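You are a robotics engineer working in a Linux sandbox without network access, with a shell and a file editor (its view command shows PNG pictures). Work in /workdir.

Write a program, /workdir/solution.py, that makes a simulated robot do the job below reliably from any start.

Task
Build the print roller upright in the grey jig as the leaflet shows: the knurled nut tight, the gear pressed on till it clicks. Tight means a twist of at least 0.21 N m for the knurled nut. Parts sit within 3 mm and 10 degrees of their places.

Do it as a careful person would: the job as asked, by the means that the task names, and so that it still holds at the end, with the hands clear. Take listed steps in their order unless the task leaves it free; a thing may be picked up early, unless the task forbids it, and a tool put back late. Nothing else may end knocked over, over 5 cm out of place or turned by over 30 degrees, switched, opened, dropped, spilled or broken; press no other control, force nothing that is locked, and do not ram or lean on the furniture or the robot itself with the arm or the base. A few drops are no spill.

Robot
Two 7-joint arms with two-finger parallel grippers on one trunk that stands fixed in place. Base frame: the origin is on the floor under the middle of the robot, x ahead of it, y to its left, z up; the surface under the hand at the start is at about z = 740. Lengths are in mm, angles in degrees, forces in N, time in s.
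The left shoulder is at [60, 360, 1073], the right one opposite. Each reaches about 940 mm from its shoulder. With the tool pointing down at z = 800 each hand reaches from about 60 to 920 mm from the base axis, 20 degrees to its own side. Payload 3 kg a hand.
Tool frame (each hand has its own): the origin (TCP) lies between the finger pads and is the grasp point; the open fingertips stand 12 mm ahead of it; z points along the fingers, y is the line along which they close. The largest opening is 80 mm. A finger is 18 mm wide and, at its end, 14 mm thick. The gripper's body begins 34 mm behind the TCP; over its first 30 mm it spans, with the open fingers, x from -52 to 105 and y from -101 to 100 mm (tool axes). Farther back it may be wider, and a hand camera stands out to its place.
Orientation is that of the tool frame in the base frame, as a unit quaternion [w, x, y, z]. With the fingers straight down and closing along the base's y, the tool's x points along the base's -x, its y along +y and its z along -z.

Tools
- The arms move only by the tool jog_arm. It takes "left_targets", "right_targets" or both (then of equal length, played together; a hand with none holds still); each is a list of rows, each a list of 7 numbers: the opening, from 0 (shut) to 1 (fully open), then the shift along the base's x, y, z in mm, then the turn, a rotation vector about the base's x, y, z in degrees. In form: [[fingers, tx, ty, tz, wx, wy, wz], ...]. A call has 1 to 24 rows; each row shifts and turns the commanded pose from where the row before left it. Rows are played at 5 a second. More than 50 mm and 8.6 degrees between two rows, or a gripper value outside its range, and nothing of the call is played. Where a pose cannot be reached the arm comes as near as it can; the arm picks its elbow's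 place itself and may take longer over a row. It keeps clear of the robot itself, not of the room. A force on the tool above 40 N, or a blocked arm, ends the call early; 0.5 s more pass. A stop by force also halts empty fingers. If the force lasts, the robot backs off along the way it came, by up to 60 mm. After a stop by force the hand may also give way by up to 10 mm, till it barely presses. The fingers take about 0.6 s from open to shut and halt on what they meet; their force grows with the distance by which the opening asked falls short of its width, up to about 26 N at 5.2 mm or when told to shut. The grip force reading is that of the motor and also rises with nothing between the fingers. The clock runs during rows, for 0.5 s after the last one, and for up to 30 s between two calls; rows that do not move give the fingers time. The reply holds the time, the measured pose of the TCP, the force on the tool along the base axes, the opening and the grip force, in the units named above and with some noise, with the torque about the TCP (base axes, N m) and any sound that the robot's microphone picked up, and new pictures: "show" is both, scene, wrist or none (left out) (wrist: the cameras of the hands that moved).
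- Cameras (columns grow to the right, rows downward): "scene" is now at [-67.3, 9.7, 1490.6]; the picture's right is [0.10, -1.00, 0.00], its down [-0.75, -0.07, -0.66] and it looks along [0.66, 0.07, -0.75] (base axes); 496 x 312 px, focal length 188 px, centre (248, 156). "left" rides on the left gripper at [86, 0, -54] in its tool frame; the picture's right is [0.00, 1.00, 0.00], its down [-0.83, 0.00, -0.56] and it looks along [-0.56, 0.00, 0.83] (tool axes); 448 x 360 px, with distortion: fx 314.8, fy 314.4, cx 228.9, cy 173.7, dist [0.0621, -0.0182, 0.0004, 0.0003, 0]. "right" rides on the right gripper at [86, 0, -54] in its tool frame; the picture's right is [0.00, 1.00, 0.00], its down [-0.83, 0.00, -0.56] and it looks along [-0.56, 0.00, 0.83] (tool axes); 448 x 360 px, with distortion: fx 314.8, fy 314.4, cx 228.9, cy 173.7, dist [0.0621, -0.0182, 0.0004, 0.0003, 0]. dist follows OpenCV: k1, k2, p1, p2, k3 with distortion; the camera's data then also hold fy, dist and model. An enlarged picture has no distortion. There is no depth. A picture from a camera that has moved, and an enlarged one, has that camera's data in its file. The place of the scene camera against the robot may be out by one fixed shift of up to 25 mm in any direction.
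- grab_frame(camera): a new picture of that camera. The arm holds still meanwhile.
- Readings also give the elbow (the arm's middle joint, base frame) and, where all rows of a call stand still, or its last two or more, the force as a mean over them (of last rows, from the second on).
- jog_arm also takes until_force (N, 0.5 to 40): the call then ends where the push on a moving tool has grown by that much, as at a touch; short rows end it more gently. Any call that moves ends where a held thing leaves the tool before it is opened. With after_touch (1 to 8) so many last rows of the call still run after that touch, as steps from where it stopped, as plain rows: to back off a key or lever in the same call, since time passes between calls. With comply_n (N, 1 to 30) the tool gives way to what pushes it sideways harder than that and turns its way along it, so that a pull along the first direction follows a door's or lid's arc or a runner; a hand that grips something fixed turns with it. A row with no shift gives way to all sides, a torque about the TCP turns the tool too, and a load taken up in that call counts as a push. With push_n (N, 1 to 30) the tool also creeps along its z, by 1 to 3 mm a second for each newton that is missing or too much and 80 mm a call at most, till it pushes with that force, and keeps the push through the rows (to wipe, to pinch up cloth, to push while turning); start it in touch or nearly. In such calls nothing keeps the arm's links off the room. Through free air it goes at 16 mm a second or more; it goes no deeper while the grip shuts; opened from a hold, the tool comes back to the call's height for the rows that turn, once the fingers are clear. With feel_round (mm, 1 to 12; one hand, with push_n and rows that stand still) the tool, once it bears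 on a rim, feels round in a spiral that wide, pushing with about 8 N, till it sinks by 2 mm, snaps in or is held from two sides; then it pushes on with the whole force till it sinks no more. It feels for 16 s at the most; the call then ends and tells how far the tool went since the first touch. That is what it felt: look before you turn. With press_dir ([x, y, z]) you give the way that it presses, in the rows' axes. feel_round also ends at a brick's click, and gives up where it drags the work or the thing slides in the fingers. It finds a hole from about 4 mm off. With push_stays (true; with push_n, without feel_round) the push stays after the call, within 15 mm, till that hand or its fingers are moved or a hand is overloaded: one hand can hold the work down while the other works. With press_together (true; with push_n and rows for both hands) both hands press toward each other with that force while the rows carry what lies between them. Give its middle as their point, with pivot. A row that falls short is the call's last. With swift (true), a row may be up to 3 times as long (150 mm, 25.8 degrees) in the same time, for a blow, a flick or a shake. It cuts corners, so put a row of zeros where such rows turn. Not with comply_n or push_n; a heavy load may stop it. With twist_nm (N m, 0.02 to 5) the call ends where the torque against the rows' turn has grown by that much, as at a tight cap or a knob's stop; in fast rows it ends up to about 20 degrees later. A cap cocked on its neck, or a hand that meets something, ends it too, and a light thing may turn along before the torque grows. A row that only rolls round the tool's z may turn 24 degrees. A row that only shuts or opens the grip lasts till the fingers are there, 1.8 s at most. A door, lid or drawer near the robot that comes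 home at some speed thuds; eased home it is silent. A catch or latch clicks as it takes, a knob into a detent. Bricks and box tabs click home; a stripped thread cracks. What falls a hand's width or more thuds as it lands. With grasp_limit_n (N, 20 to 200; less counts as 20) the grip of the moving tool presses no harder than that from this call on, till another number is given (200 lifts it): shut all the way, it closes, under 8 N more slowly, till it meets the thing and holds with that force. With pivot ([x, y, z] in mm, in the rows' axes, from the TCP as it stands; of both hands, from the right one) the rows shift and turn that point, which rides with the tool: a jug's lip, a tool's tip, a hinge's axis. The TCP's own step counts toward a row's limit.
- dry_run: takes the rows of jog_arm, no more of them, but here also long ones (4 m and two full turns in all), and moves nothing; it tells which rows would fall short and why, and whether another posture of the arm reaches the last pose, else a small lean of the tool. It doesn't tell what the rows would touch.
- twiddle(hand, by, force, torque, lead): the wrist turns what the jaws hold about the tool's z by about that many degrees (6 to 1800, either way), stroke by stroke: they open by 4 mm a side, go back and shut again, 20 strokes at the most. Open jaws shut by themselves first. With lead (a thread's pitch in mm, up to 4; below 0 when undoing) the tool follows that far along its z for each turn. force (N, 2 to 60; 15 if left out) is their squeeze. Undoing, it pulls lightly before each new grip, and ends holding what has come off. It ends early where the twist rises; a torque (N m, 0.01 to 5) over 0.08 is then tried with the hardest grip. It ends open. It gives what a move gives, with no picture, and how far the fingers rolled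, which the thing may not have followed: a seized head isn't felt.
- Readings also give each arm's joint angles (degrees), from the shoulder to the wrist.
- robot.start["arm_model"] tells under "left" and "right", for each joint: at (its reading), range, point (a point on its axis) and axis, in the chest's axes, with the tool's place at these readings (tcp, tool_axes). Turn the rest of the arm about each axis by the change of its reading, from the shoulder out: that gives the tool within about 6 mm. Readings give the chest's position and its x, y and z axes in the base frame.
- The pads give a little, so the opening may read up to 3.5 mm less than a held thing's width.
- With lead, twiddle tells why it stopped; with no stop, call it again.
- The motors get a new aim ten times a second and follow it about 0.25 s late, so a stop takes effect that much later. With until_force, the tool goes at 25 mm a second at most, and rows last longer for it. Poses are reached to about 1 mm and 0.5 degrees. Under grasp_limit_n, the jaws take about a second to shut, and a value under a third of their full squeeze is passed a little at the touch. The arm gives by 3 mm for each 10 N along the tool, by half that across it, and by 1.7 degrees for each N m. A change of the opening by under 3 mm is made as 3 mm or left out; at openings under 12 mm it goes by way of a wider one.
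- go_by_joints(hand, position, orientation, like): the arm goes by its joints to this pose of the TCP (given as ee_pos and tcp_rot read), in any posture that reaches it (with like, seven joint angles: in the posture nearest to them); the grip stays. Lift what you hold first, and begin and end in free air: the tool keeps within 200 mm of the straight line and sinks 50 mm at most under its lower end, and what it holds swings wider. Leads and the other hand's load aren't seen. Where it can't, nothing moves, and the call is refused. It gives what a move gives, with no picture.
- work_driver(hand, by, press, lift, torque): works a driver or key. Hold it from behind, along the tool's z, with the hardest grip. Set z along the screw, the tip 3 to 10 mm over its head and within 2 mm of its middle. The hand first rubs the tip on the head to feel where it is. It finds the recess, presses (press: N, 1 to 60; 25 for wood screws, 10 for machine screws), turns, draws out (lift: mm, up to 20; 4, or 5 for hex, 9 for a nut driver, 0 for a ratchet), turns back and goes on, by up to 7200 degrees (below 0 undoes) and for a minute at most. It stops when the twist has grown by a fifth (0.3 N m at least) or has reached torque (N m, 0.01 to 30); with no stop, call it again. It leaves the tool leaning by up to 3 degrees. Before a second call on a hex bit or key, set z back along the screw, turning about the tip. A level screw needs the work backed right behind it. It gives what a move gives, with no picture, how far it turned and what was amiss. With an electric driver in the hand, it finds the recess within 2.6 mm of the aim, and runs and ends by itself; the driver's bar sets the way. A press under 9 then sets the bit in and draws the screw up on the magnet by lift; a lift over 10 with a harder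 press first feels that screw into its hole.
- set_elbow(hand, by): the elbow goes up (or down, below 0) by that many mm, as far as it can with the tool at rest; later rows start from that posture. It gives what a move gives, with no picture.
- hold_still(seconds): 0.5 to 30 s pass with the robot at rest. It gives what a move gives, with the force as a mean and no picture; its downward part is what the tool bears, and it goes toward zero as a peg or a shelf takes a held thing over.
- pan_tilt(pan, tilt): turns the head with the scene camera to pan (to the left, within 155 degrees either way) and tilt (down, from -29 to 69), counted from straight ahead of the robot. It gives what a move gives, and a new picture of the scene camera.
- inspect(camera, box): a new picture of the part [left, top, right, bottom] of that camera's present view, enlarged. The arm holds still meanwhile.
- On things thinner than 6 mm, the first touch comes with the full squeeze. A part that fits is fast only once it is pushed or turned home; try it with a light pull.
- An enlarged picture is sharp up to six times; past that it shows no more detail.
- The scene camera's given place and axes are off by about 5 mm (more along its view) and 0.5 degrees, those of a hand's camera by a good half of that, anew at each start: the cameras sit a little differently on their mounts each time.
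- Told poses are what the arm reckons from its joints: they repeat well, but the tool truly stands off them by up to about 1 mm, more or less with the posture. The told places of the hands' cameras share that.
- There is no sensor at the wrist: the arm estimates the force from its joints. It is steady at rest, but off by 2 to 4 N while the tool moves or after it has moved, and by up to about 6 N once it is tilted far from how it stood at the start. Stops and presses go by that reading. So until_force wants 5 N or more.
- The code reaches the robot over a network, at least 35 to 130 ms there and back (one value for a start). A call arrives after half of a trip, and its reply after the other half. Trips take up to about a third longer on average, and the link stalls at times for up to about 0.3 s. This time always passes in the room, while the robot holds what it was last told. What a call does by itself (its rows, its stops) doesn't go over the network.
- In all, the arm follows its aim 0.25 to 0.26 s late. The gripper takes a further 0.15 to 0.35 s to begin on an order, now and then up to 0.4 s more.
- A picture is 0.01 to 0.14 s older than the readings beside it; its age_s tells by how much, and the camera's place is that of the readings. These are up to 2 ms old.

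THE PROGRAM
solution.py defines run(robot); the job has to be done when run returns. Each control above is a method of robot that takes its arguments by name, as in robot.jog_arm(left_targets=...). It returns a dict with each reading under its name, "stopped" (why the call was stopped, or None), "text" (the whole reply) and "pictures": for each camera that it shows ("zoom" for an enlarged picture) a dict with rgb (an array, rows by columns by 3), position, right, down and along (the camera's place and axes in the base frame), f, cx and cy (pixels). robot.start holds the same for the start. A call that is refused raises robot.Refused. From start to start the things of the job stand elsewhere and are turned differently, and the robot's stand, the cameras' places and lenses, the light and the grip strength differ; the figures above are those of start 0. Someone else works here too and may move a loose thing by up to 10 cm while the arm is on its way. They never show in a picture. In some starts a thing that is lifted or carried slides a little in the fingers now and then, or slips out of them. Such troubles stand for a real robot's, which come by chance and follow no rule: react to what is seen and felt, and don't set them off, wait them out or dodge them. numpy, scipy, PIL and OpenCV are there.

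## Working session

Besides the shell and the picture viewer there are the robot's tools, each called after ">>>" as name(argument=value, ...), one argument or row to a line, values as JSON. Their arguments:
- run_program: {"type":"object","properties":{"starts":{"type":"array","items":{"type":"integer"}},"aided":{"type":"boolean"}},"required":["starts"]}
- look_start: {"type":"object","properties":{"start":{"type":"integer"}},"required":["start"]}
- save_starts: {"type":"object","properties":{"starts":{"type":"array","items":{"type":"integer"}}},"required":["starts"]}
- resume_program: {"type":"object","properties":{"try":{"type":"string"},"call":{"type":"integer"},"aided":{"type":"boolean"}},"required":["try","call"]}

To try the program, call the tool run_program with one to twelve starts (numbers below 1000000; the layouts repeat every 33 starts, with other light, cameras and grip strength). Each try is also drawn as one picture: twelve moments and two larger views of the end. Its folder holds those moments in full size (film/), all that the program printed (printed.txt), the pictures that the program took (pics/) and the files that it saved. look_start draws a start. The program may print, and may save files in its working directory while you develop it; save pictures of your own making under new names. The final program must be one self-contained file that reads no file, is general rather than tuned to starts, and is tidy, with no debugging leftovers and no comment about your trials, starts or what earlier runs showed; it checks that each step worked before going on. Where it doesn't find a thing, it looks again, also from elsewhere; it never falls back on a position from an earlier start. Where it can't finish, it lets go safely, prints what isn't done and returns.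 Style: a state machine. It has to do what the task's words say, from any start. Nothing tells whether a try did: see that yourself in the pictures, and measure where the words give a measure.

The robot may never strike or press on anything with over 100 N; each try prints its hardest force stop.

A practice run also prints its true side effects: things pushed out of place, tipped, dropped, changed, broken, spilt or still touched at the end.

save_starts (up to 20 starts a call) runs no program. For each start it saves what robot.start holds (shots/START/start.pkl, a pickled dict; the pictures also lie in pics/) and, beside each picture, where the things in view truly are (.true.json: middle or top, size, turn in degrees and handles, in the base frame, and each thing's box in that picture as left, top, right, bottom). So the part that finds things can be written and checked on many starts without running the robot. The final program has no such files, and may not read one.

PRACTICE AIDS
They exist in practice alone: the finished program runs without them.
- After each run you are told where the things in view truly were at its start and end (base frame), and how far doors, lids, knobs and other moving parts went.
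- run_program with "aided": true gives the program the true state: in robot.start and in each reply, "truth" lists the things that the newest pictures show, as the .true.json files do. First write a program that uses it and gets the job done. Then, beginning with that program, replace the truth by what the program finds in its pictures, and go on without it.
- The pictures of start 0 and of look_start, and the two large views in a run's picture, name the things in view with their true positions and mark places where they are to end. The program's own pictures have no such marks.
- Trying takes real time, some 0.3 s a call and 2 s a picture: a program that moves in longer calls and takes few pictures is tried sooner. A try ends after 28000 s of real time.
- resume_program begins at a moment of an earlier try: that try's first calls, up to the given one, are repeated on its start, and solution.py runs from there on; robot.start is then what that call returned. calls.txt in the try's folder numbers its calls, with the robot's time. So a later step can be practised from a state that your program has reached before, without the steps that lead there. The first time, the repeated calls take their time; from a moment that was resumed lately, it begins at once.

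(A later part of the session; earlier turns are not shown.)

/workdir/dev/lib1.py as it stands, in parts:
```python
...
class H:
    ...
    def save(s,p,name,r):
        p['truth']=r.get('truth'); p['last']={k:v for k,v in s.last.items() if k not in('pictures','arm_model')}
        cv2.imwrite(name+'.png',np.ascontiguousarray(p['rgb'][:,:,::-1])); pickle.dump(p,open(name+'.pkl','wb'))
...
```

View /workdir/runs/074_start658/film.png

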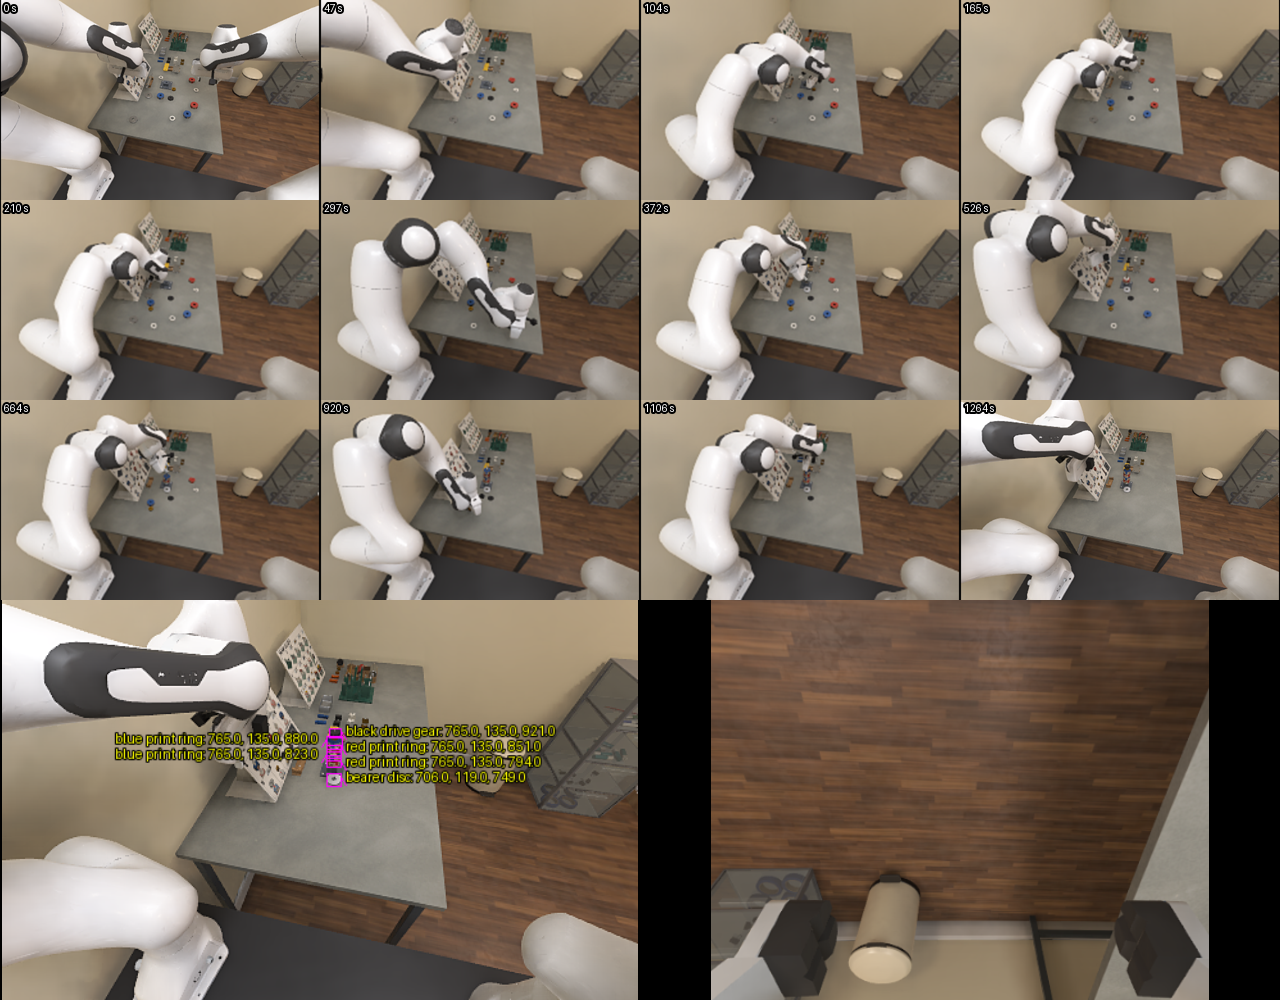

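```bash
cd /workdir && ls runs/074_start658 && ls runs/074_start658/pics | grep png | tr '\n' ' ' && wc -l runs/074_start658/calls.txt && sed -n 330,470p runs/074_start658/calls.txt | cut -c1-150
```

```text
calls.txt
film
film.png
pics
printed.txt
solution.py
000_left.png 000_right.png 000_scene.png 007_left.png 011_left.png 014_left.png 019_left.png 024_left.png 028_left.png 032_left.png 036_left.png 039_left.png 045_left.png 059_left.png 063_left.png 079_left.png 096_left.png 106_zoom.png 116_zoom.png 121_left.png 134_left.png 137_left.png 153_left.png 164_left.png 167_left.png 177_left.png 186_zoom.png 191_zoom.png 194_left.png 204_left.png 212_zoom.png 216_left.png 225_left.png 234_zoom.png 237_zoom.png 241_left.png 252_zoom.png 256_zoom.png 259_zoom.png 262_left.png 267_left.png 270_left.png 274_zoom.png 277_left.png 287_left.png 291_zoom.png 294_left.png 303_left.png 312_zoom.png 316_left.png 325_left.png 334_zoom.png 338_zoom.png 341_zoom.png 344_zoom.png 350_right.png 365_zoom.png 368_left.png 377_left.png 385_zoom.png 390_left.png 399_left.png 406_zoom.png 409_zoom.png 413_left.png 424_left.png 431_zoom.png 437_zoom.png 441_left.png 451_left.png 454_left.png 464_left.png 471_zoom.png 519_zoom.png 523_left.png 532_left.png 539_left.png 547_zoom.png 557_zoom.png 506 runs/074_start658/calls.txt
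330 756.0 s jog_arm
331 757.8 s jog_arm
332 759.6 s go_by_joints
333 761.0 s go_by_joints
334 762.3 s hold_still
335 762.4 s grab_frame
336 763.5 s jog_arm
337 766.9 s jog_arm
338 770.3 s jog_arm
339 772.1 s jog_arm
340 774.0 s jog_arm
341 775.0 s jog_arm
342 776.4 s hold_still
343 776.5 s inspect
344 779.9 s go_by_joints
345 781.4 s go_by_joints
346 782.6 s hold_still
347 782.8 s grab_frame
348 786.6 s jog_arm
349 787.6 s jog_arm
350 791.0 s jog_arm
351 792.9 s jog_arm
352 794.7 s jog_arm
353 796.3 s go_by_joints
354 797.4 s go_by_joints
355 798.8 s hold_still
356 798.9 s grab_frame
357 800.0 s jog_arm
358 804.8 s jog_arm
359 807.0 s jog_arm
360 808.7 s jog_arm
361 809.6 s jog_arm
362 810.9 s hold_still
363 811.0 s inspect
364 814.8 s go_by_joints
365 816.1 s hold_still
366 816.3 s inspect
367 822.0 s go_by_joints
368 823.3 s hold_still
369 823.4 s grab_frame
370 826.3 s jog_arm
371 827.3 s jog_arm
372 830.8 s jog_arm
373 832.6 s jog_arm
374 834.5 s jog_arm
375 839.8 s go_by_joints
376 843.3 s go_by_joints
377 844.3 s go_by_joints
378 845.6 s hold_still
379 845.7 s grab_frame
380 846.8 s jog_arm
381 851.2 s jog_arm
382 853.2 s jog_arm
383 854.7 s jog_arm
384 855.8 s jog_arm
385 857.1 s hold_still
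386 857.2 s inspect
387 872.5 s jog_arm
388 873.9 s jog_arm
389 874.8 s jog_arm
390 876.1 s hold_still
391 876.2 s inspect
392 878.9 s go_by_joints
393 881.1 s go_by_joints
394 882.4 s hold_still
395 882.5 s grab_frame
396 885.5 s jog_arm
397 886.5 s jog_arm
398 889.7 s jog_arm
399 891.6 s jog_arm
400 893.5 s jog_arm
401 894.3 s jog_arm
402 896.5 s jog_arm
403 899.2 s go_by_joints
404 900.5 s hold_still
405 900.6 s grab_frame
406 909.6 s go_by_joints
407 910.9 s hold_still
408 911.0 s grab_frame
409 913.9 s jog_arm
410 914.9 s jog_arm
411 918.2 s jog_arm
412 920.0 s jog_arm
413 921.8 s jog_arm
414 925.8 s go_by_joints
415 927.7 s go_by_joints
416 929.0 s hold_still
417 929.1 s grab_frame
418 930.9 s jog_arm
419 933.4 s jog_arm
420 935.6 s jog_arm
421 936.9 s jog_arm
422 941.5 s go_by_joints
423 942.8 s hold_still
424 942.9 s inspect
425 947.4 s go_by_joints
426 948.7 s jog_arm
427 949.6 s jog_arm
428 981.0 s twiddle
429 982.3 s go_by_joints
430 1012.3 s twiddle
431 1013.4 s go_by_joints
432 1043.4 s twiddle
433 1044.5 s go_by_joints
434 1074.3 s twiddle
435 1075.4 s go_by_joints
436 1105.7 s twiddle
437 1106.8 s go_by_joints
438 1144.8 s twiddle
439 1146.2 s jog_arm
440 1147.5 s go_by_joints
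441 1149.3 s jog_arm
442 1150.7 s jog_arm
443 1152.5 s jog_arm
444 1153.6 s jog_arm
445 1155.5 s jog_arm
446 1156.9 s jog_arm
447 1158.8 s jog_arm
448 1159.8 s go_by_joints
449 1161.8 s jog_arm
450 1163.3 s jog_arm
451 1164.9 s jog_arm
452 1166.0 s go_by_joints
453 1167.8 s jog_arm
454 1169.3 s jog_arm
455 1171.1 s jog_arm
456 1172.1 s go_by_joints
457 1173.9 s jog_arm
458 1175.4 s jog_arm
459 1177.2 s jog_arm
460 1178.2 s go_by_joints
461 1180.0 s jog_arm
462 1182.0 s jog_arm
463 1183.1 s jog_arm
464 1185.3 s jog_arm
465 1186.5 s jog_arm
466 1191.0 s go_by_joints
467 1192.3 s hold_still
468 1192.4 s inspect
469 1195.1 s go_by_joints
470 1197.0 s go_by_joints
```

```bash
cd /workdir && cat dev/mont.py; cat src/b_view.py src/c_find.py src/d_things.py
```

```text
import sys,cv2,numpy as np
out=sys.argv[1]; cols=int(sys.argv[2]); fs=sys.argv[3:]
import os
S=float(os.environ.get('S',1))
ims=[cv2.imread(f) for f in fs]
W=max(i.shape[1] for i in ims);H=max(i.shape[0] for i in ims)
t=[]
for f,i in zip(fs,ims):
    c=np.zeros((H,W,3),np.uint8);c[:i.shape[0],:i.shape[1]]=i
    if S!=1: c=cv2.resize(c,None,fx=S,fy=S,interpolation=cv2.INTER_AREA if S<1 else cv2.INTER_CUBIC)
    cv2.putText(c,'/'.join(f.replace('runs/','').replace('/pics','').split('/')[-2:])[:-4],(3,12),0,0.4,(0,255,255),1);t.append(c)
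while len(t)%cols:t.append(np.zeros_like(t[0]))
cv2.imwrite(out,np.vstack([np.hstack(t[i:i+cols]) for i in range(0,len(t),cols)]))


# ---------------------------------------------------------------- outlines and their fit to pictures
# An outline is an array (n, 2, 3) of short edge pieces: a point, and a second one just along the edge.

def line(start, end, count=10):
    start, end = np.array(start, float), np.array(end, float)
    points = start + np.linspace(0.12, 0.88, count)[:, None] * (end - start)
    return np.stack([points, points + 0.1 * unit(end - start)], axis=1)


def polygon(corners, count=10):
    return np.concatenate([line(a, b, count) for a, b in zip(corners, np.roll(corners, -1, axis=0))])


def square(side, height=0.0, count=8):
    return polygon([(x * side / 2, y * side / 2, height) for x, y in ((1, -1), (1, 1), (-1, 1), (-1, -1))], count)


def circle(diameter, height=0.0, count=48):
    angles = np.linspace(0, 2 * np.pi, count, endpoint=False)[:, None] + [0, 0.002]
    return np.stack([diameter / 2 * np.cos(angles), diameter / 2 * np.sin(angles), 0 * angles + height], axis=-1)


class View:
    """A picture and the frame of its camera (x to the right, y down, z along the view)."""

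    def __init__(self, picture, camera, fingers_hide=True):
        self.fingers_hide = fingers_hide
        self.image = cv2.GaussianBlur(np.asarray(picture["rgb"], np.float32), (0, 0), 0.8)
        self.size = np.array(self.image.shape[1::-1])
        self.axes, self.place = camera[:3, :3].T, camera[:3, 3]
        self.focal = np.array([picture["f"], picture.get("fy") or picture["f"]])
        self.centre = np.array([picture["cx"], picture["cy"]]) - 0.5
        self.radial = np.zeros(2) if picture.get("dist") is None else picture["dist"][:2]

    def depth(self, points):
        return np.maximum((points - self.place) @ self.axes[2], 1.0)

    def project(self, points):
        flat = (points - self.place) @ self.axes[:2].T / self.depth(points)[..., None]
        spread = np.minimum((flat ** 2).sum(-1, keepdims=True), 1.5)
        return flat * (1 + self.radial[0] * spread + self.radial[1] * spread ** 2) * self.focal + self.centre

    def holds(self, pixels):
        """Whether pixels lie in the picture, and not in its lower corners, which the open fingers cover."""
        sight = (pixels - self.centre) / self.focal
        covered = (abs(sight[..., 0]) > 0.36) & (sight[..., 1] > 0.27) & self.fingers_hide
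        return ((pixels > 2) & (pixels < self.size - 3)).all(-1) & ~covered

    def shows(self, points):
        return self.holds(self.project(points))

    def sample(self, pixels):
        places = pixels.astype(np.float32).reshape(len(pixels), -1, 2)
        colours = cv2.remap(self.image, places, None, cv2.INTER_CUBIC, borderMode=cv2.BORDER_REPLICATE)
        return colours.reshape(*pixels.shape[:-1], 3).clip(0)

    def colour(self, points):
        return np.median(self.sample(self.project(points)), axis=0)

    def at_height(self, point, height):
        """Where the line of sight through a point has the given height."""
        return self.place + (point - self.place) * (height - self.place[2]) / (point[..., 2:] - self.place[2])

    def crossings(self, outline):
        """Pixels of an outline, the directions across it (to its right) and the pixels per mm there."""
        pixels = self.project(outline)
        along = unit(pixels[..., 1, :] - pixels[..., 0, :])
        return pixels[..., 0, :], along[..., ::-1] * [-1, 1], self.focal[0] / self.depth(outline[..., 0, :])

    def contrast(self, outline, gap, sign=0):
        """How clearly (up to 1) the colour changes over `gap` mm to each side of an outline's pieces."""
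        pixels, across, scale = self.crossings(outline)
        step = across * (gap * scale)[..., None]
        left, right = self.sample(pixels - step), self.sample(pixels + step)
        clarity = np.tanh(6 * colour_step(right - left, sign) / (40 + (left + right).mean(-1)))
        return clarity * self.holds(pixels)

    def nearest_edges(self, outline, reach, sign):
        """For each piece the best edge within `reach` mm: its pixel, its normal per mm, and a weight."""
        pixels, across, scale = self.crossings(outline)
        reach = max(reach * np.median(scale), 2.0)
        offsets = np.arange(-np.ceil(reach) - 1, np.ceil(reach) + 1.1, 0.5)
        rays = pixels[:, None] + across[:, None] * offsets[:, None]
        profile = sum(self.sample(rays + side * across[:, None, ::-1] * [1, -1]) for side in (-1.5, 0, 1.5)) / 3
        slope = colour_step(profile[:, 2:] - profile[:, :-2], sign).clip(0)
        before, here, after, offsets = slope[:, :-2], slope[:, 1:-1], slope[:, 2:], offsets[2:-2]
        merit = (here >= before) * (here >= after) * np.sqrt(here) * np.exp(-(offsets / reach) ** 2)
        best = np.arange(len(pixels)), merit.argmax(1)
        bend = (before - 2 * here + after)[best] - 1e-6
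        offset = offsets[best[1]] + 0.25 * ((before - after)[best] / bend).clip(-1, 1)
        weight = (here[best] / 5).clip(0, 1) * (merit[best] > 0) * self.holds(pixels)
        return pixels + across * offset[:, None], across / scale[:, None], weight


def colour_step(change, sign):
    """Size of a change in colour; with a sign, only the change in brightness in that sense."""
    return sign * change.mean(-1) if sign else np.sqrt((change ** 2).mean(-1))


def search(views, outline, frame, nudges, gap, sign=0):
    """Of the frame's nudged variants, the one that puts an outline on the clearest edges, and its score."""
    frames = nudged(frame, nudges)
    trials = apply(frames, outline)
    scores = sum(view.contrast(trials, gap, sign).mean(1) for view in views)
    return frames[scores.argmax()], scores.max()


def settle(views, outline, frame, spread, reaches=(2, 1.2, 0.7, 0.5), sign=0, slack=0.25):
    """Nudges a frame, each way by about its `spread` at most, until an outline lies on edges in the views.

    Returns the frame and the share of the outline's visible pieces that lie within `slack` of an edge."""
    nudge = np.zeros(6)
    for reach in reaches:
        placed = apply(nudged(frame, nudge * spread), outline)
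        edges = [view.nearest_edges(placed, reach, sign) for view in views]
        weights = np.concatenate([weight for _, _, weight in edges])

        def misses(trial):
            points = apply(nudged(frame, trial * spread), outline[:, 0])
            return np.concatenate([((view.project(points) - pixels) * normals).sum(1)
                                   for view, (pixels, normals, _) in zip(views, edges)])

        nudge = least_squares(lambda trial: np.r_[misses(trial) * weights * 5 / reach, trial],
                              nudge, loss="cauchy", max_nfev=12).x
    pixel = np.concatenate([view.depth(placed[:, 0]) / view.focal[0] for view in views])
    shown = sum(view.shows(placed[:, 0]).sum() for view in views)
    on_edge = (abs(misses(nudge)) < slack + 0.5 * pixel) & (weights > 0.3)
    return nudged(frame, nudge * spread), on_edge.sum() / max(shown, len(outline) / 2)


class TopView:
    """The directions of the edges in a picture, laid out flat on the table at one cell per mm."""

    def __init__(self, view, reach=360):
        self.view = view
        self.corner = view.at_height(view.place + view.axes[2], TABLE) - [reach, reach, 0]
        cells = np.arange(2 * reach)
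        points = (self.corner + grid(cells, cells, [0])).reshape(2 * reach, 2 * reach, 3)
        shade = cv2.GaussianBlur(np.log(view.sample(view.project(points)) + 25), (0, 0), 1.5)
        slope = cv2.Sobel(shade, -1, 0, 1) + 1j * cv2.Sobel(shade, -1, 1, 0)
        strongest = cv2.dilate((abs(slope) ** 2).sum(-1), np.ones((5, 5)))
        edges = (slope ** 2).sum(-1) / (strongest + 0.04) * view.shows(points)
        self.edges = np.float32(edges.real), np.float32(edges.imag)

    def matches(self, outline, least):
        """Scores (up to 1) and shifts along the table with which a level outline lies on edges."""
        eye, height = self.view.place, outline[0, 0, 2]
        cells = np.rint(outline[:, 0, :2] * (eye[2] - TABLE) / (eye[2] - height)).astype(int)
        half = abs(cells).max()
        stencil = np.zeros((2 * half + 1,) * 2, np.complex64)
        np.add.at(stencil, tuple(cells.T + half), -(unit(outline[:, 1] - outline[:, 0]) @ [1, 1j, 0]) ** 2)
        score = sum(cv2.filter2D(edges, -1, part / len(cells), borderType=cv2.BORDER_CONSTANT)
                    for edges, part in zip(self.edges, (stencil.real, stencil.imag)))
        peaks = np.argwhere((score > least) & (score == cv2.dilate(score, np.ones((25, 25)))))
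        return [(score[x, y], self.view.at_height(self.corner + [x, y, 0], height) * [1, 1, 0]) for x, y in peaks]


CAMERA_MOUNT = pose((86, 0, -54), turn(Y, -34.2) @ turn(Z, 90))


def true_mount(picture):
    """Where a hand camera really sits on its tool, from the dark pads of the open fingers; None if they don't show."""
    view = View(picture, CAMERA_MOUNT, fingers_hide=False)
    pad = np.concatenate([line((-8.8, 48.1, -5.6), (8.8, 48.1, -5.6)), line((8.8, 49.4, -5.6), (8.8, 49.4, 10), 14),
                          line((8.8, 49.4, 9.7), (8.8, 40, 9.7), 6)])
    pads = apply(inv(CAMERA_MOUNT), np.concatenate([pad, pad[:, ::-1] * [1, -1, 1]]))
    seen, _ = search([view], pads, CAMERA_MOUNT, grid(span(10, 1), span(10, 1), span(18, 2), 0, 0, 0), 1.0, sign=1)
    seen, share = settle([view], pads, seen, (5, 5, 5, 0, 0, 0.5), (1.5, 1, 0.5), sign=1)
    clarity = view.contrast(apply(seen, pads), 1.0, sign=1).sum() / max(view.shows(apply(seen, pads[:, 0])).sum(), 1)
    return CAMERA_MOUNT @ inv(seen) @ CAMERA_MOUNT if min(share, clarity) > 0.65 else None


# ---------------------------------------------------------------- the things of the job
# A solid is (frame, half sizes, rounding): a box whose footprint is widened by `rounding` all round.

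def box(low, high):
    return pose(np.add(low, high) / 2), np.subtract(high, low) / 2, 0.0


def drum(diameter, low, high):
    return pose((0, 0, (low + high) / 2)), np.array([0, 0, (high - low) / 2]), diameter / 2


def placed(frame, solids):
    return [(frame @ own, half, rounding) for own, half, rounding in solids]


def half_height(frame, half, rounding):
    return abs(frame[2, :3]) @ half + norm(frame[2, :2]) * rounding


@dataclass(frozen=True, eq=False)
class Kind:
    name: str
    width: float            # between the fingers
    height: float           # of its frame over what it lies on
    period: float           # the turn after which it looks the same; 0 if it is round
    outline: np.ndarray     # its edges as seen from above, in its frame
    sketch: np.ndarray      # a rough, level outline to search for
    solids: list
    proof: float            # the share of its outline that has to be seen
    tint: tuple = ((-9, 9),) * 3    # bounds of its brightness, redness and blueness against the table
    rests: tuple = ((0, 0),)    # by how much it may lie raised and pitched


@dataclass(eq=False)
class Thing:
    kind: Kind
    frame: np.ndarray
    read: bool = False      # whether its print was read, so that its frame's z is known to be its upper side

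    @property
    def place(self):
        return self.frame[:3, 3]

    @property
    def tilt(self):
        return heading((self.frame[2, 2], norm(self.frame[:2, 2])))

    @property
    def depth(self):
        """How far it reaches below its middle."""
        return max(self.place[2] - frame[2, 3] + half_height(frame, *size) for frame, *size in self.solids)

    @property
    def solids(self):
        return placed(self.frame, self.kind.solids)


def part(name, width, thickness, period, rim, hole, proof, tint):
    """A kind of flat part with a hole. Its frame lies in its middle; its outline has the top face on its left."""
    half = thickness / 2
    rounds = circle(width, count=64), circle(2 * norm(hole[:, 0], axis=1).mean(), count=32)
    outline, sketch = (np.concatenate([outer, inner[:, ::-1]]) + half * Z for outer, inner in ((rim, hole), rounds))
    return Kind(name, width, half, period, outline, sketch, [drum(width + 1, -half, half)], proof, tint)


def teeth(count, root, tip):
    corners = ((-0.34, root), (-0.16, tip), (0.16, tip), (0.34, root))
    return polygon([turn(Z, (tooth + share) * 360 / count) @ X * radius
                    for tooth in range(count) for share, radius in corners], 1)


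def flanks(start, end, count):
    """A line and its mirror image across the x-z plane."""
    return np.concatenate([line(start, end, count) * [1, side, 1] for side in (1, -1)])


def rung(x, half_width, height, count=6):
    return line((x, -half_width, height), (x, half_width, height), count)


DISC = part("bearer disc", 52.8, 8, 90, circle(52.8), square(14.8), 0.72, ((-0.6, 1.5), (-0.2, 0.2), (-0.25, 0.25)))
RED = part("red ring", 51.5, 20, 90, circle(51.5), square(14.8), 0.65, ((-1.2, 0.6), (0.45, 1.5), (-0.4, 0.2)))
BLUE = part("blue ring", 51.5, 20, 90, circle(51.5), square(14.8), 0.65, ((-1.2, 0.6), (-0.9, -0.1), (0.25, 0.9)))
SPACER = part("white spacer", 36, 9, 0, circle(36), circle(20.8), 0.7, ((0.0, 1.5), (-0.2, 0.2), (-0.25, 0.25)))
NUT = part("knurled nut", 31.5, 12, 0, circle(31.5), circle(10.4), 0.55, ((-1.0, 0.8), (0.0, 0.45), (-1.6, -0.4)))
GEAR = part("gear", 43.5, 11, 18, teeth(20, 18, 22), circle(7.7, count=24), 0.45,
            ((-2.0, -0.25), (-0.2, 0.2), (-0.2, 0.25)))
PARTS, RINGS = [DISC, RED, BLUE, SPACER, NUT, GEAR], [RED, BLUE]
LEVEL = 5           # the tilt up to which a part lies flat
FLIP = pose(axes=turn(X, 180))

# The strokes of a fern on a ring's rim as the leaflet shows it: x, y, x, y, ... in fifths of a mm, y downward.
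FERN = ((6, 69, 19, 58), (10, 37, 21, 58, 42, 72, 60, 50, 68, 25), (16, 32, 26, 51, 42, 62), (28, 30, 36, 44, 48, 54),
        (38, 24, 44, 37, 55, 45), (47, 19, 52, 30, 60, 36), (54, 17, 58, 26, 64, 30), (62, 22, 79, 8))

# The spindle's frame lies in its middle, with x toward its tip. It rests in its cradle, or aslant on the table.
SPINDLE = Kind("spindle", 14, 29, 360,
               np.concatenate([flanks((-64, 7, 7), (60, 7, 7), 24), flanks((52, 7, 7), (58, 4.7, 4.7), 3),
                               flanks((-87, 6, 6), (-70, 6, 6), 5), flanks((74, 3.5, 0), (87, 3.5, 0), 5),
                               rung(52, 7, 7), rung(58, 4.7, 4.7), rung(-87, 6, 6), rung(-90, 4.5, 4.5),
                               *(circle(28, x, 24)[7:18] @ turn(Y, -90) for x in (-68, -64))]),
               np.concatenate([flanks((-70, 7, 3), (60, 7, 3), 24), flanks((-90, 6, 3), (-70, 6, 3), 8),
                               flanks((58, 4, 3), (90, 4, 3), 6), rung(-90, 6, 3, 8), rung(54, 7, 3),
                               rung(-69, 14, 3, 10), rung(-63, 14, 3, 10)]),
               [box((-90, -7, -7), (90, 7, 7)), box((-68, -14, -14), (-64, 14, 14))],
               0.68, rests=((0, 0), (-19, 3.4)))

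# The jig's frame lies on top of its socket.
JIG = Kind("jig", 40, 30, 90, np.concatenate([square(40, 0, 8), square(12.5, -1, 12)]),
           np.concatenate([square(40, 0, 12), square(13.5, 0, 6)]),
           [box((-45, -45, -30), (45, 45, -21)), box((-20, -20, -30), (20, 20, 0))], 0.65)
FOOT, COLLAR, TIP = -20, 6, 160     # heights on the standing spindle, over the jig's frame
LEAD, THREAD = 1.5, 9.0             # the pitch of its thread, and the way that the nut goes on it
CRADLE = [box((-58, -19, -29), (50, 19, -23)),      # in the frame of the spindle that lies in it
          box((-56, -17, -29), (-44, 17, 3)), box((36, -17, -29), (48, 17, 3))]
OTHER_WORK = [box((165, -95, -30), (800, 62, -6)), box((295, -150, -30), (800, 150, 40))]      # behind the jig

# The leaflet's frame lies in the middle of its lower edge. It leans back, and the wall is right behind it.
SHEET = pose(axes=turn(X, 62))
LEAFLET_OUTLINE = apply(SHEET, np.concatenate([*(line((x, 0, 0), (x - 70, 0, 0), 4) for x in range(210, -210, -70)),
                                               line((-210, 0, 0), (-210, 160, 0), 16)]))
LEAFLET = placed(SHEET, [box((-214, 0, -60), (214, 302, 3))]) + [box((-214, 50, 0), (214, 200, 90))]
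WALL = [box((-2000, 205, -740), (2000, 400, 1500))]

TABLE_TOP = [box((-2000, -2000, 0), (2000, 2000, TABLE - 12))]
TRUNK = [box((-200, -140, 0), (60, 140, 1600)),
         *placed(pose((60, -360, 0)), [drum(180, 0, 980)]), *placed(pose((60, 360, 0)), [drum(180, 0, 980)])]

BUILD = [SPINDLE, DISC, RED, SPACER, BLUE, SPACER, RED, SPACER, BLUE, DISC, NUT, GEAR]      # as the leaflet shows


def edges_in_view(view, kind, frame, rough=False):
    """The edges of a thing that face the camera, in its frame."""
    if kind not in PARTS:
        return kind.outline
    outline, eye, radius = kind.sketch if rough else kind.outline, apply(inv(frame), view.place), kind.width / 2
    near, far = (outline * [1, 1, np.copysign(1, side * eye[2])] for side in (1, -1))
    facing = (np.cross(near[:, 1] - near[:, 0], Z) * (eye - near[:, 0])).sum(1) > 0
    reach, steepness = norm(near[:, 0, :2], axis=1), abs(eye[2]) / norm(eye[:2])
    wall, see_through = facing & (reach > 0.7 * radius), facing & (steepness * reach > 1.5 * kind.height)
    edges = [near[wall | (steepness > 0.2)], far[wall | see_through]]
    if steepness < 1.5:
        side = line((radius, 0, -kind.height), (radius, 0, kind.height), round(kind.height * 0.6))
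        edges += [side @ turn(Z, -heading(eye) + sense * np.degrees(np.arccos(radius / norm(eye[:2]))))
                  for sense in (1, -1)]
    return np.concatenate(edges)


def tinted(view, kind, frame):
    """The share of a thing's upper side that has, against the table around it, the colour of its kind."""
    colours = view.sample(view.project(apply(frame, circle(0.75 * kind.width, kind.height * frame[2, 2])[:, 0])))
    table = view.colour(frame[:3, 3] + circle(kind.width + 40)[:, 0])
    red, green, blue = np.log((colours + 5) / (table + 5)).T
    tints, (low, high) = np.transpose([(red + green + blue) / 3, red - green, blue - green]), np.transpose(kind.tint)
    return ((low < tints) & (tints < high)).all(1).mean()


def has_face(view, kind, frame):
    """Whether the face around a part's hole has the colour of its kind, and is lighter than the hole."""
    face, hole = (view.colour(apply(frame, circle(size, kind.height)[:, 0])) for size in (0.75 * kind.width, 3))
    return tinted(view, kind, frame) > 0.45 and np.log((face + 5) / (hole + 5)).mean() > 0


def measure(view, kind, frame):
    """The exact frame of a thing that shows within some mm of a frame, and the share of its outline seen there."""
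    yaws = span(kind.period / 2, kind.period / 16) if kind in PARTS and kind.period else span(4, 1)
    nudges = grid(span(6, 1.2), span(6, 1.2), 0, 0, 0, yaws if kind.period else 0)
    fits = []
    for rise, pitch in kind.rests:
        height = TABLE + kind.height + rise
        fit = pose(view.at_height(frame[:3, 3], height), turn(Z, heading(frame[:, 0])) @ turn(Y, pitch))
        fit, _ = search([view], kind.outline, fit, nudges, 1.2)
        fit, share = settle([view], kind.outline, fit, (3, 3, 0.3, 0, 0, 5 * bool(kind.period)))
        fits.append((pose(view.at_height(fit[:3, 3], height), fit[:3, :3]), share))
    return max(fits, key=lambda fit: fit[1])


def find(top_view, kind):
    """The frames of the things of a kind that a picture shows, the clearest first."""
    view = top_view.view
    yaws = [0] if kind in PARTS else np.arange(-kind.period / 2, kind.period / 2, 5)
    matches = [(score, shifted(frame, shift))
               for frame in (pose((0, 0, TABLE + kind.height), turn(Z, yaw)) for yaw in yaws)
               for score, shift in top_view.matches(apply(frame, kind.sketch), 0.35 if kind in PARTS else 0.48)]
    frames = [frame for _, frame in sorted(matches, key=lambda match: -match[0])]
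    frames = [frame for frame in frames if has_face(view, kind, frame)] if kind in PARTS else frames[:3]
    fits = sorted((measure(view, kind, frame) for frame in frames), key=lambda fit: -fit[1])
    return [frame for frame, share in fits
            if share > kind.proof and view.shows(apply(frame, kind.outline[:, 0])).mean() > 0.75]


def measure_fallen(view, kind, frame):
    """As `measure`, for a thing that may lean on something or stand on its edge."""
    def resting(fit, leeway):
        lowest = TABLE + Thing(kind, fit).depth
        return pose(view.at_height(fit[:3, 3], np.clip(fit[2, 3], lowest, lowest + leeway)), fit[:3, :3])

    turns = (span(4, 2), span(4, 2), 0) if kind in PARTS else (span(3, 3), span(0.6, 0.6), span(0.6, 0.6))
    for step in (3, 3, 1.5, 0.8):
        nudges = grid(span(2, 1), span(2, 1), span(2, 1), *turns) * step
        frame, _ = search([view], edges_in_view(view, kind, frame, rough=True), frame, nudges, 0.7 * step)
        frame = resting(frame, 0 if kind in PARTS else 10)
    if kind in PARTS and kind.period:
        nudges = grid(0, 0, 0, 0, 0, span(kind.period / 2, kind.period / 24))
        frame, _ = search([view], edges_in_view(view, kind, frame), frame, nudges, 0.6)
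    for reaches in ((2, 1.2), (1.2, 0.7, 0.5)):
        spread = (8, 8, 8, 3, 3, 3 * bool(kind.period))
        frame, share = settle([view], edges_in_view(view, kind, frame), frame, spread, reaches)
    return resting(frame, 40), share


def suspects(top_view, kind):
    """Rough frames, the likeliest first, in which a picture may show a fallen thing of a kind."""
    view, matches, frames = top_view.view, [], []
    middle = view.at_height(view.place + view.axes[2], TABLE + 18)
    for yaw, pitch in grid(range(0, 360, 15), (15, 35, 50, 62, 72)) if kind in PARTS else grid(range(0, 360, 4), 3):
        frame, centred = pose(middle, turn(Z, yaw) @ turn(Y, pitch)), middle * [-1, -1, 0]
        outline = view.at_height(apply(frame, edges_in_view(view, kind, frame, rough=True)), middle[2]) + centred
        matches += [(score, shifted(frame, centred + shift)) for score, shift in top_view.matches(outline, 0.28)]
    for _, frame in sorted(matches, key=lambda match: -match[0]):
        if all(norm(frame[:3, 3] - other[:3, 3]) > 15 for other in frames):
            frames.append(frame)
    return [frame for frame in frames if tinted(view, kind, frame) > 0.12]


def measure_again(view, thing):
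    """A thing as a close view shows it; None if it isn't there any more."""
    flat, fallen = measure(view, thing.kind, thing.frame), measure_fallen(view, thing.kind, thing.frame)
    frame, share = flat if flat[1] > max(0.6, fallen[1] - 0.2) else fallen
    upward = thing.frame[:3, 2] if thing.kind in (*RINGS, NUT) else Z      # the others fit either way up
    if frame[:3, 2] @ upward <= -0.2:
        frame = frame @ FLIP
    return Thing(thing.kind, frame, thing.read) if share > 0.6 else None


def fern_match(view, frame):
    """How well (up to 1) a ring's rim shows a fern that is the right way up in the ring's frame."""
    rim = turn(Z, heading(apply(inv(frame), view.place)) + np.degrees(span(32, 0.2)[:, None] / 25.9)) @ X * 25.9
    unrolled = view.sample(view.project(apply(frame, rim - span(10, 0.2)[:, None, None] * Z))).max(-1)
    fern = cv2.polylines(np.ones((82, 86), np.float32), [np.int32(xy).reshape(-1, 2) for xy in FERN], False, 0, 3)
    return cv2.matchTemplate(unrolled, cv2.GaussianBlur(fern, (0, 0), 1.5), cv2.TM_CCOEFF_NORMED).max()


def find_leaflet(views, jig):
    """The frame of the leaflet, which stands to the left of the jig, from its lower and its near edge."""
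    fits = []
    for yaw in span(12, 3):
        frame = pose((jig[0, 3], jig[1, 3] + 220, TABLE), turn(Z, yaw))
        frame, _ = search(views, LEAFLET_OUTLINE, frame, grid(span(240, 8), span(120, 8), 0, 0, 0, 0), 8, sign=1)
        nudges = grid(span(16, 2), span(16, 2), 0, 0, 0, span(3, 0.6))
        fits.append(search(views, LEAFLET_OUTLINE, frame, nudges, 2.5, sign=1))
    frame, score = max(fits, key=lambda fit: fit[1])
    return frame if score > 0.6 else None


class Bench:
    """What is known of the work place."""

    def __init__(self):
        self.things = []        # the loose ones
        self.jig = self.leaflet = self.cradle = None
        self.built = 0          # how many steps of BUILD are done
        self.toward = 90        # the way the fingers point at the roller, which has to be square to it
        self.leeway = 0         # how much of their padding the arms may use up toward the leaflet

    def of_kind(self, kind):
        return [thing for thing in self.things if thing.kind is kind]

    def alike(self, thing):
        return [known for known in self.of_kind(thing.kind) if norm(known.place - thing.place) < 20]

    def forget(self, thing):
        self.things = [known for known in self.things if known not in self.alike(thing)]

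    def missing(self):
        needed = BUILD[self.built:]
        return [kind for kind in dict.fromkeys(needed) if len(self.of_kind(kind)) < needed.count(kind)]

    def notice(self, view):
        """Takes in the loose things that a picture shows lying flat, unless more is known of them already."""
        top_view = TopView(view)
        for kind in PARTS + [SPINDLE] * (SPINDLE in self.missing()):
            frames = [frame for frame in find(top_view, kind) if not self.hides(view.place, frame[:3, 3])]
            for thing in (Thing(kind, frame) for frame in frames[:BUILD[self.built:].count(kind)]):
                if not any(known.read or known.tilt > LEVEL for known in self.alike(thing)):
                    self.forget(thing)
                    self.things.append(thing)
        if self.cradle is None and self.of_kind(SPINDLE):
            self.cradle = self.of_kind(SPINDLE)[0].frame

    def explains(self, view, place):
        """Whether what a picture shows at a place is something that is known."""
        sight = np.insert(view.at_height(place, TABLE + np.arange(0, 40, 4)[:, None]), 3, 0, axis=1)
        known = placed(self.jig, OTHER_WORK) + [solid for thing in self.things for solid in thing.solids]
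        return self.hides(view.place, place) or gaps(known, sight).min() <= 0

    def hides(self, eye, place):
        """Whether the line of sight to a place ends on the leaflet, with its drawings of parts, or on the roller."""
        sight = np.insert(np.linspace(eye, place, 60), 3, 0, axis=1)
        return gaps(placed(self.leaflet, LEAFLET) + self.roller(self.built), sight).min() <= 0

    def seat(self, step):
        """The frame in which the thing of a step ends."""
        if step == 0:
            return nudged(self.jig, (0, 0, (FOOT + TIP) / 2, 0, -90, 0))
        kind = BUILD[step]
        top = TIP - 4 if kind is GEAR else COLLAR + sum(2 * below.height for below in BUILD[1:step + 1])
        return nudged(self.jig, (0, 0, top - kind.height, 0, 0, 90 if kind in (NUT, GEAR) else self.toward))

    def roller(self, built):
        """The solids of the roller after so many steps."""
        return [solid for step in range(built) for solid in placed(self.seat(step), BUILD[step].solids)]

    def solids(self, without=(), built=None):
        """All that the arms keep clear of. Until the leaflet is found, that is all below its top."""
        if self.leaflet is None:
            return TRUNK + [box((200, -2000, 0), (2000, 2000, 1015)), box((-2000, 520, 0), (2000, 900, 2000))]
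        return (TRUNK + TABLE_TOP + self.roller(built or self.built) + placed(self.jig, JIG.solids + OTHER_WORK)
                + ([] if self.cradle is None else placed(self.cradle, CRADLE))
                + placed(self.leaflet @ pose(Y * self.leeway), LEAFLET) + placed(pose(self.leaflet[:3, 3]), WALL)
                + [solid for thing in self.things if thing not in without for solid in thing.solids])
```

```bash
cd /workdir && python - <<'E'
from PIL import Image, ImageDraw
names="385_zoom 390_left 399_left 406_zoom 409_zoom 413_left 424_left 431_zoom 437_zoom 441_left 464_left 471_zoom".split()
W,H=448,360
im=Image.new('RGB',(W*4,H*3))
for i,n in enumerate(names):
    p=Image.open(f'runs/074_start658/pics/{n}.png').convert('RGB'); print(n,p.size)
    p=p.resize((W,H)); ImageDraw.Draw(p).text((4,4),n,fill=(255,255,0))
    im.paste(p,((i%4)*W,(i//4)*H))
im.save('dev/m0.png')
E
```

```text
385_zoom (448, 358)
390_left (448, 360)
399_left (448, 360)
406_zoom (448, 358)
409_zoom (448, 358)
413_left (448, 360)
424_left (448, 360)
431_zoom (448, 358)
437_zoom (448, 358)
441_left (448, 360)
464_left (448, 360)
471_zoom (448, 358)
```

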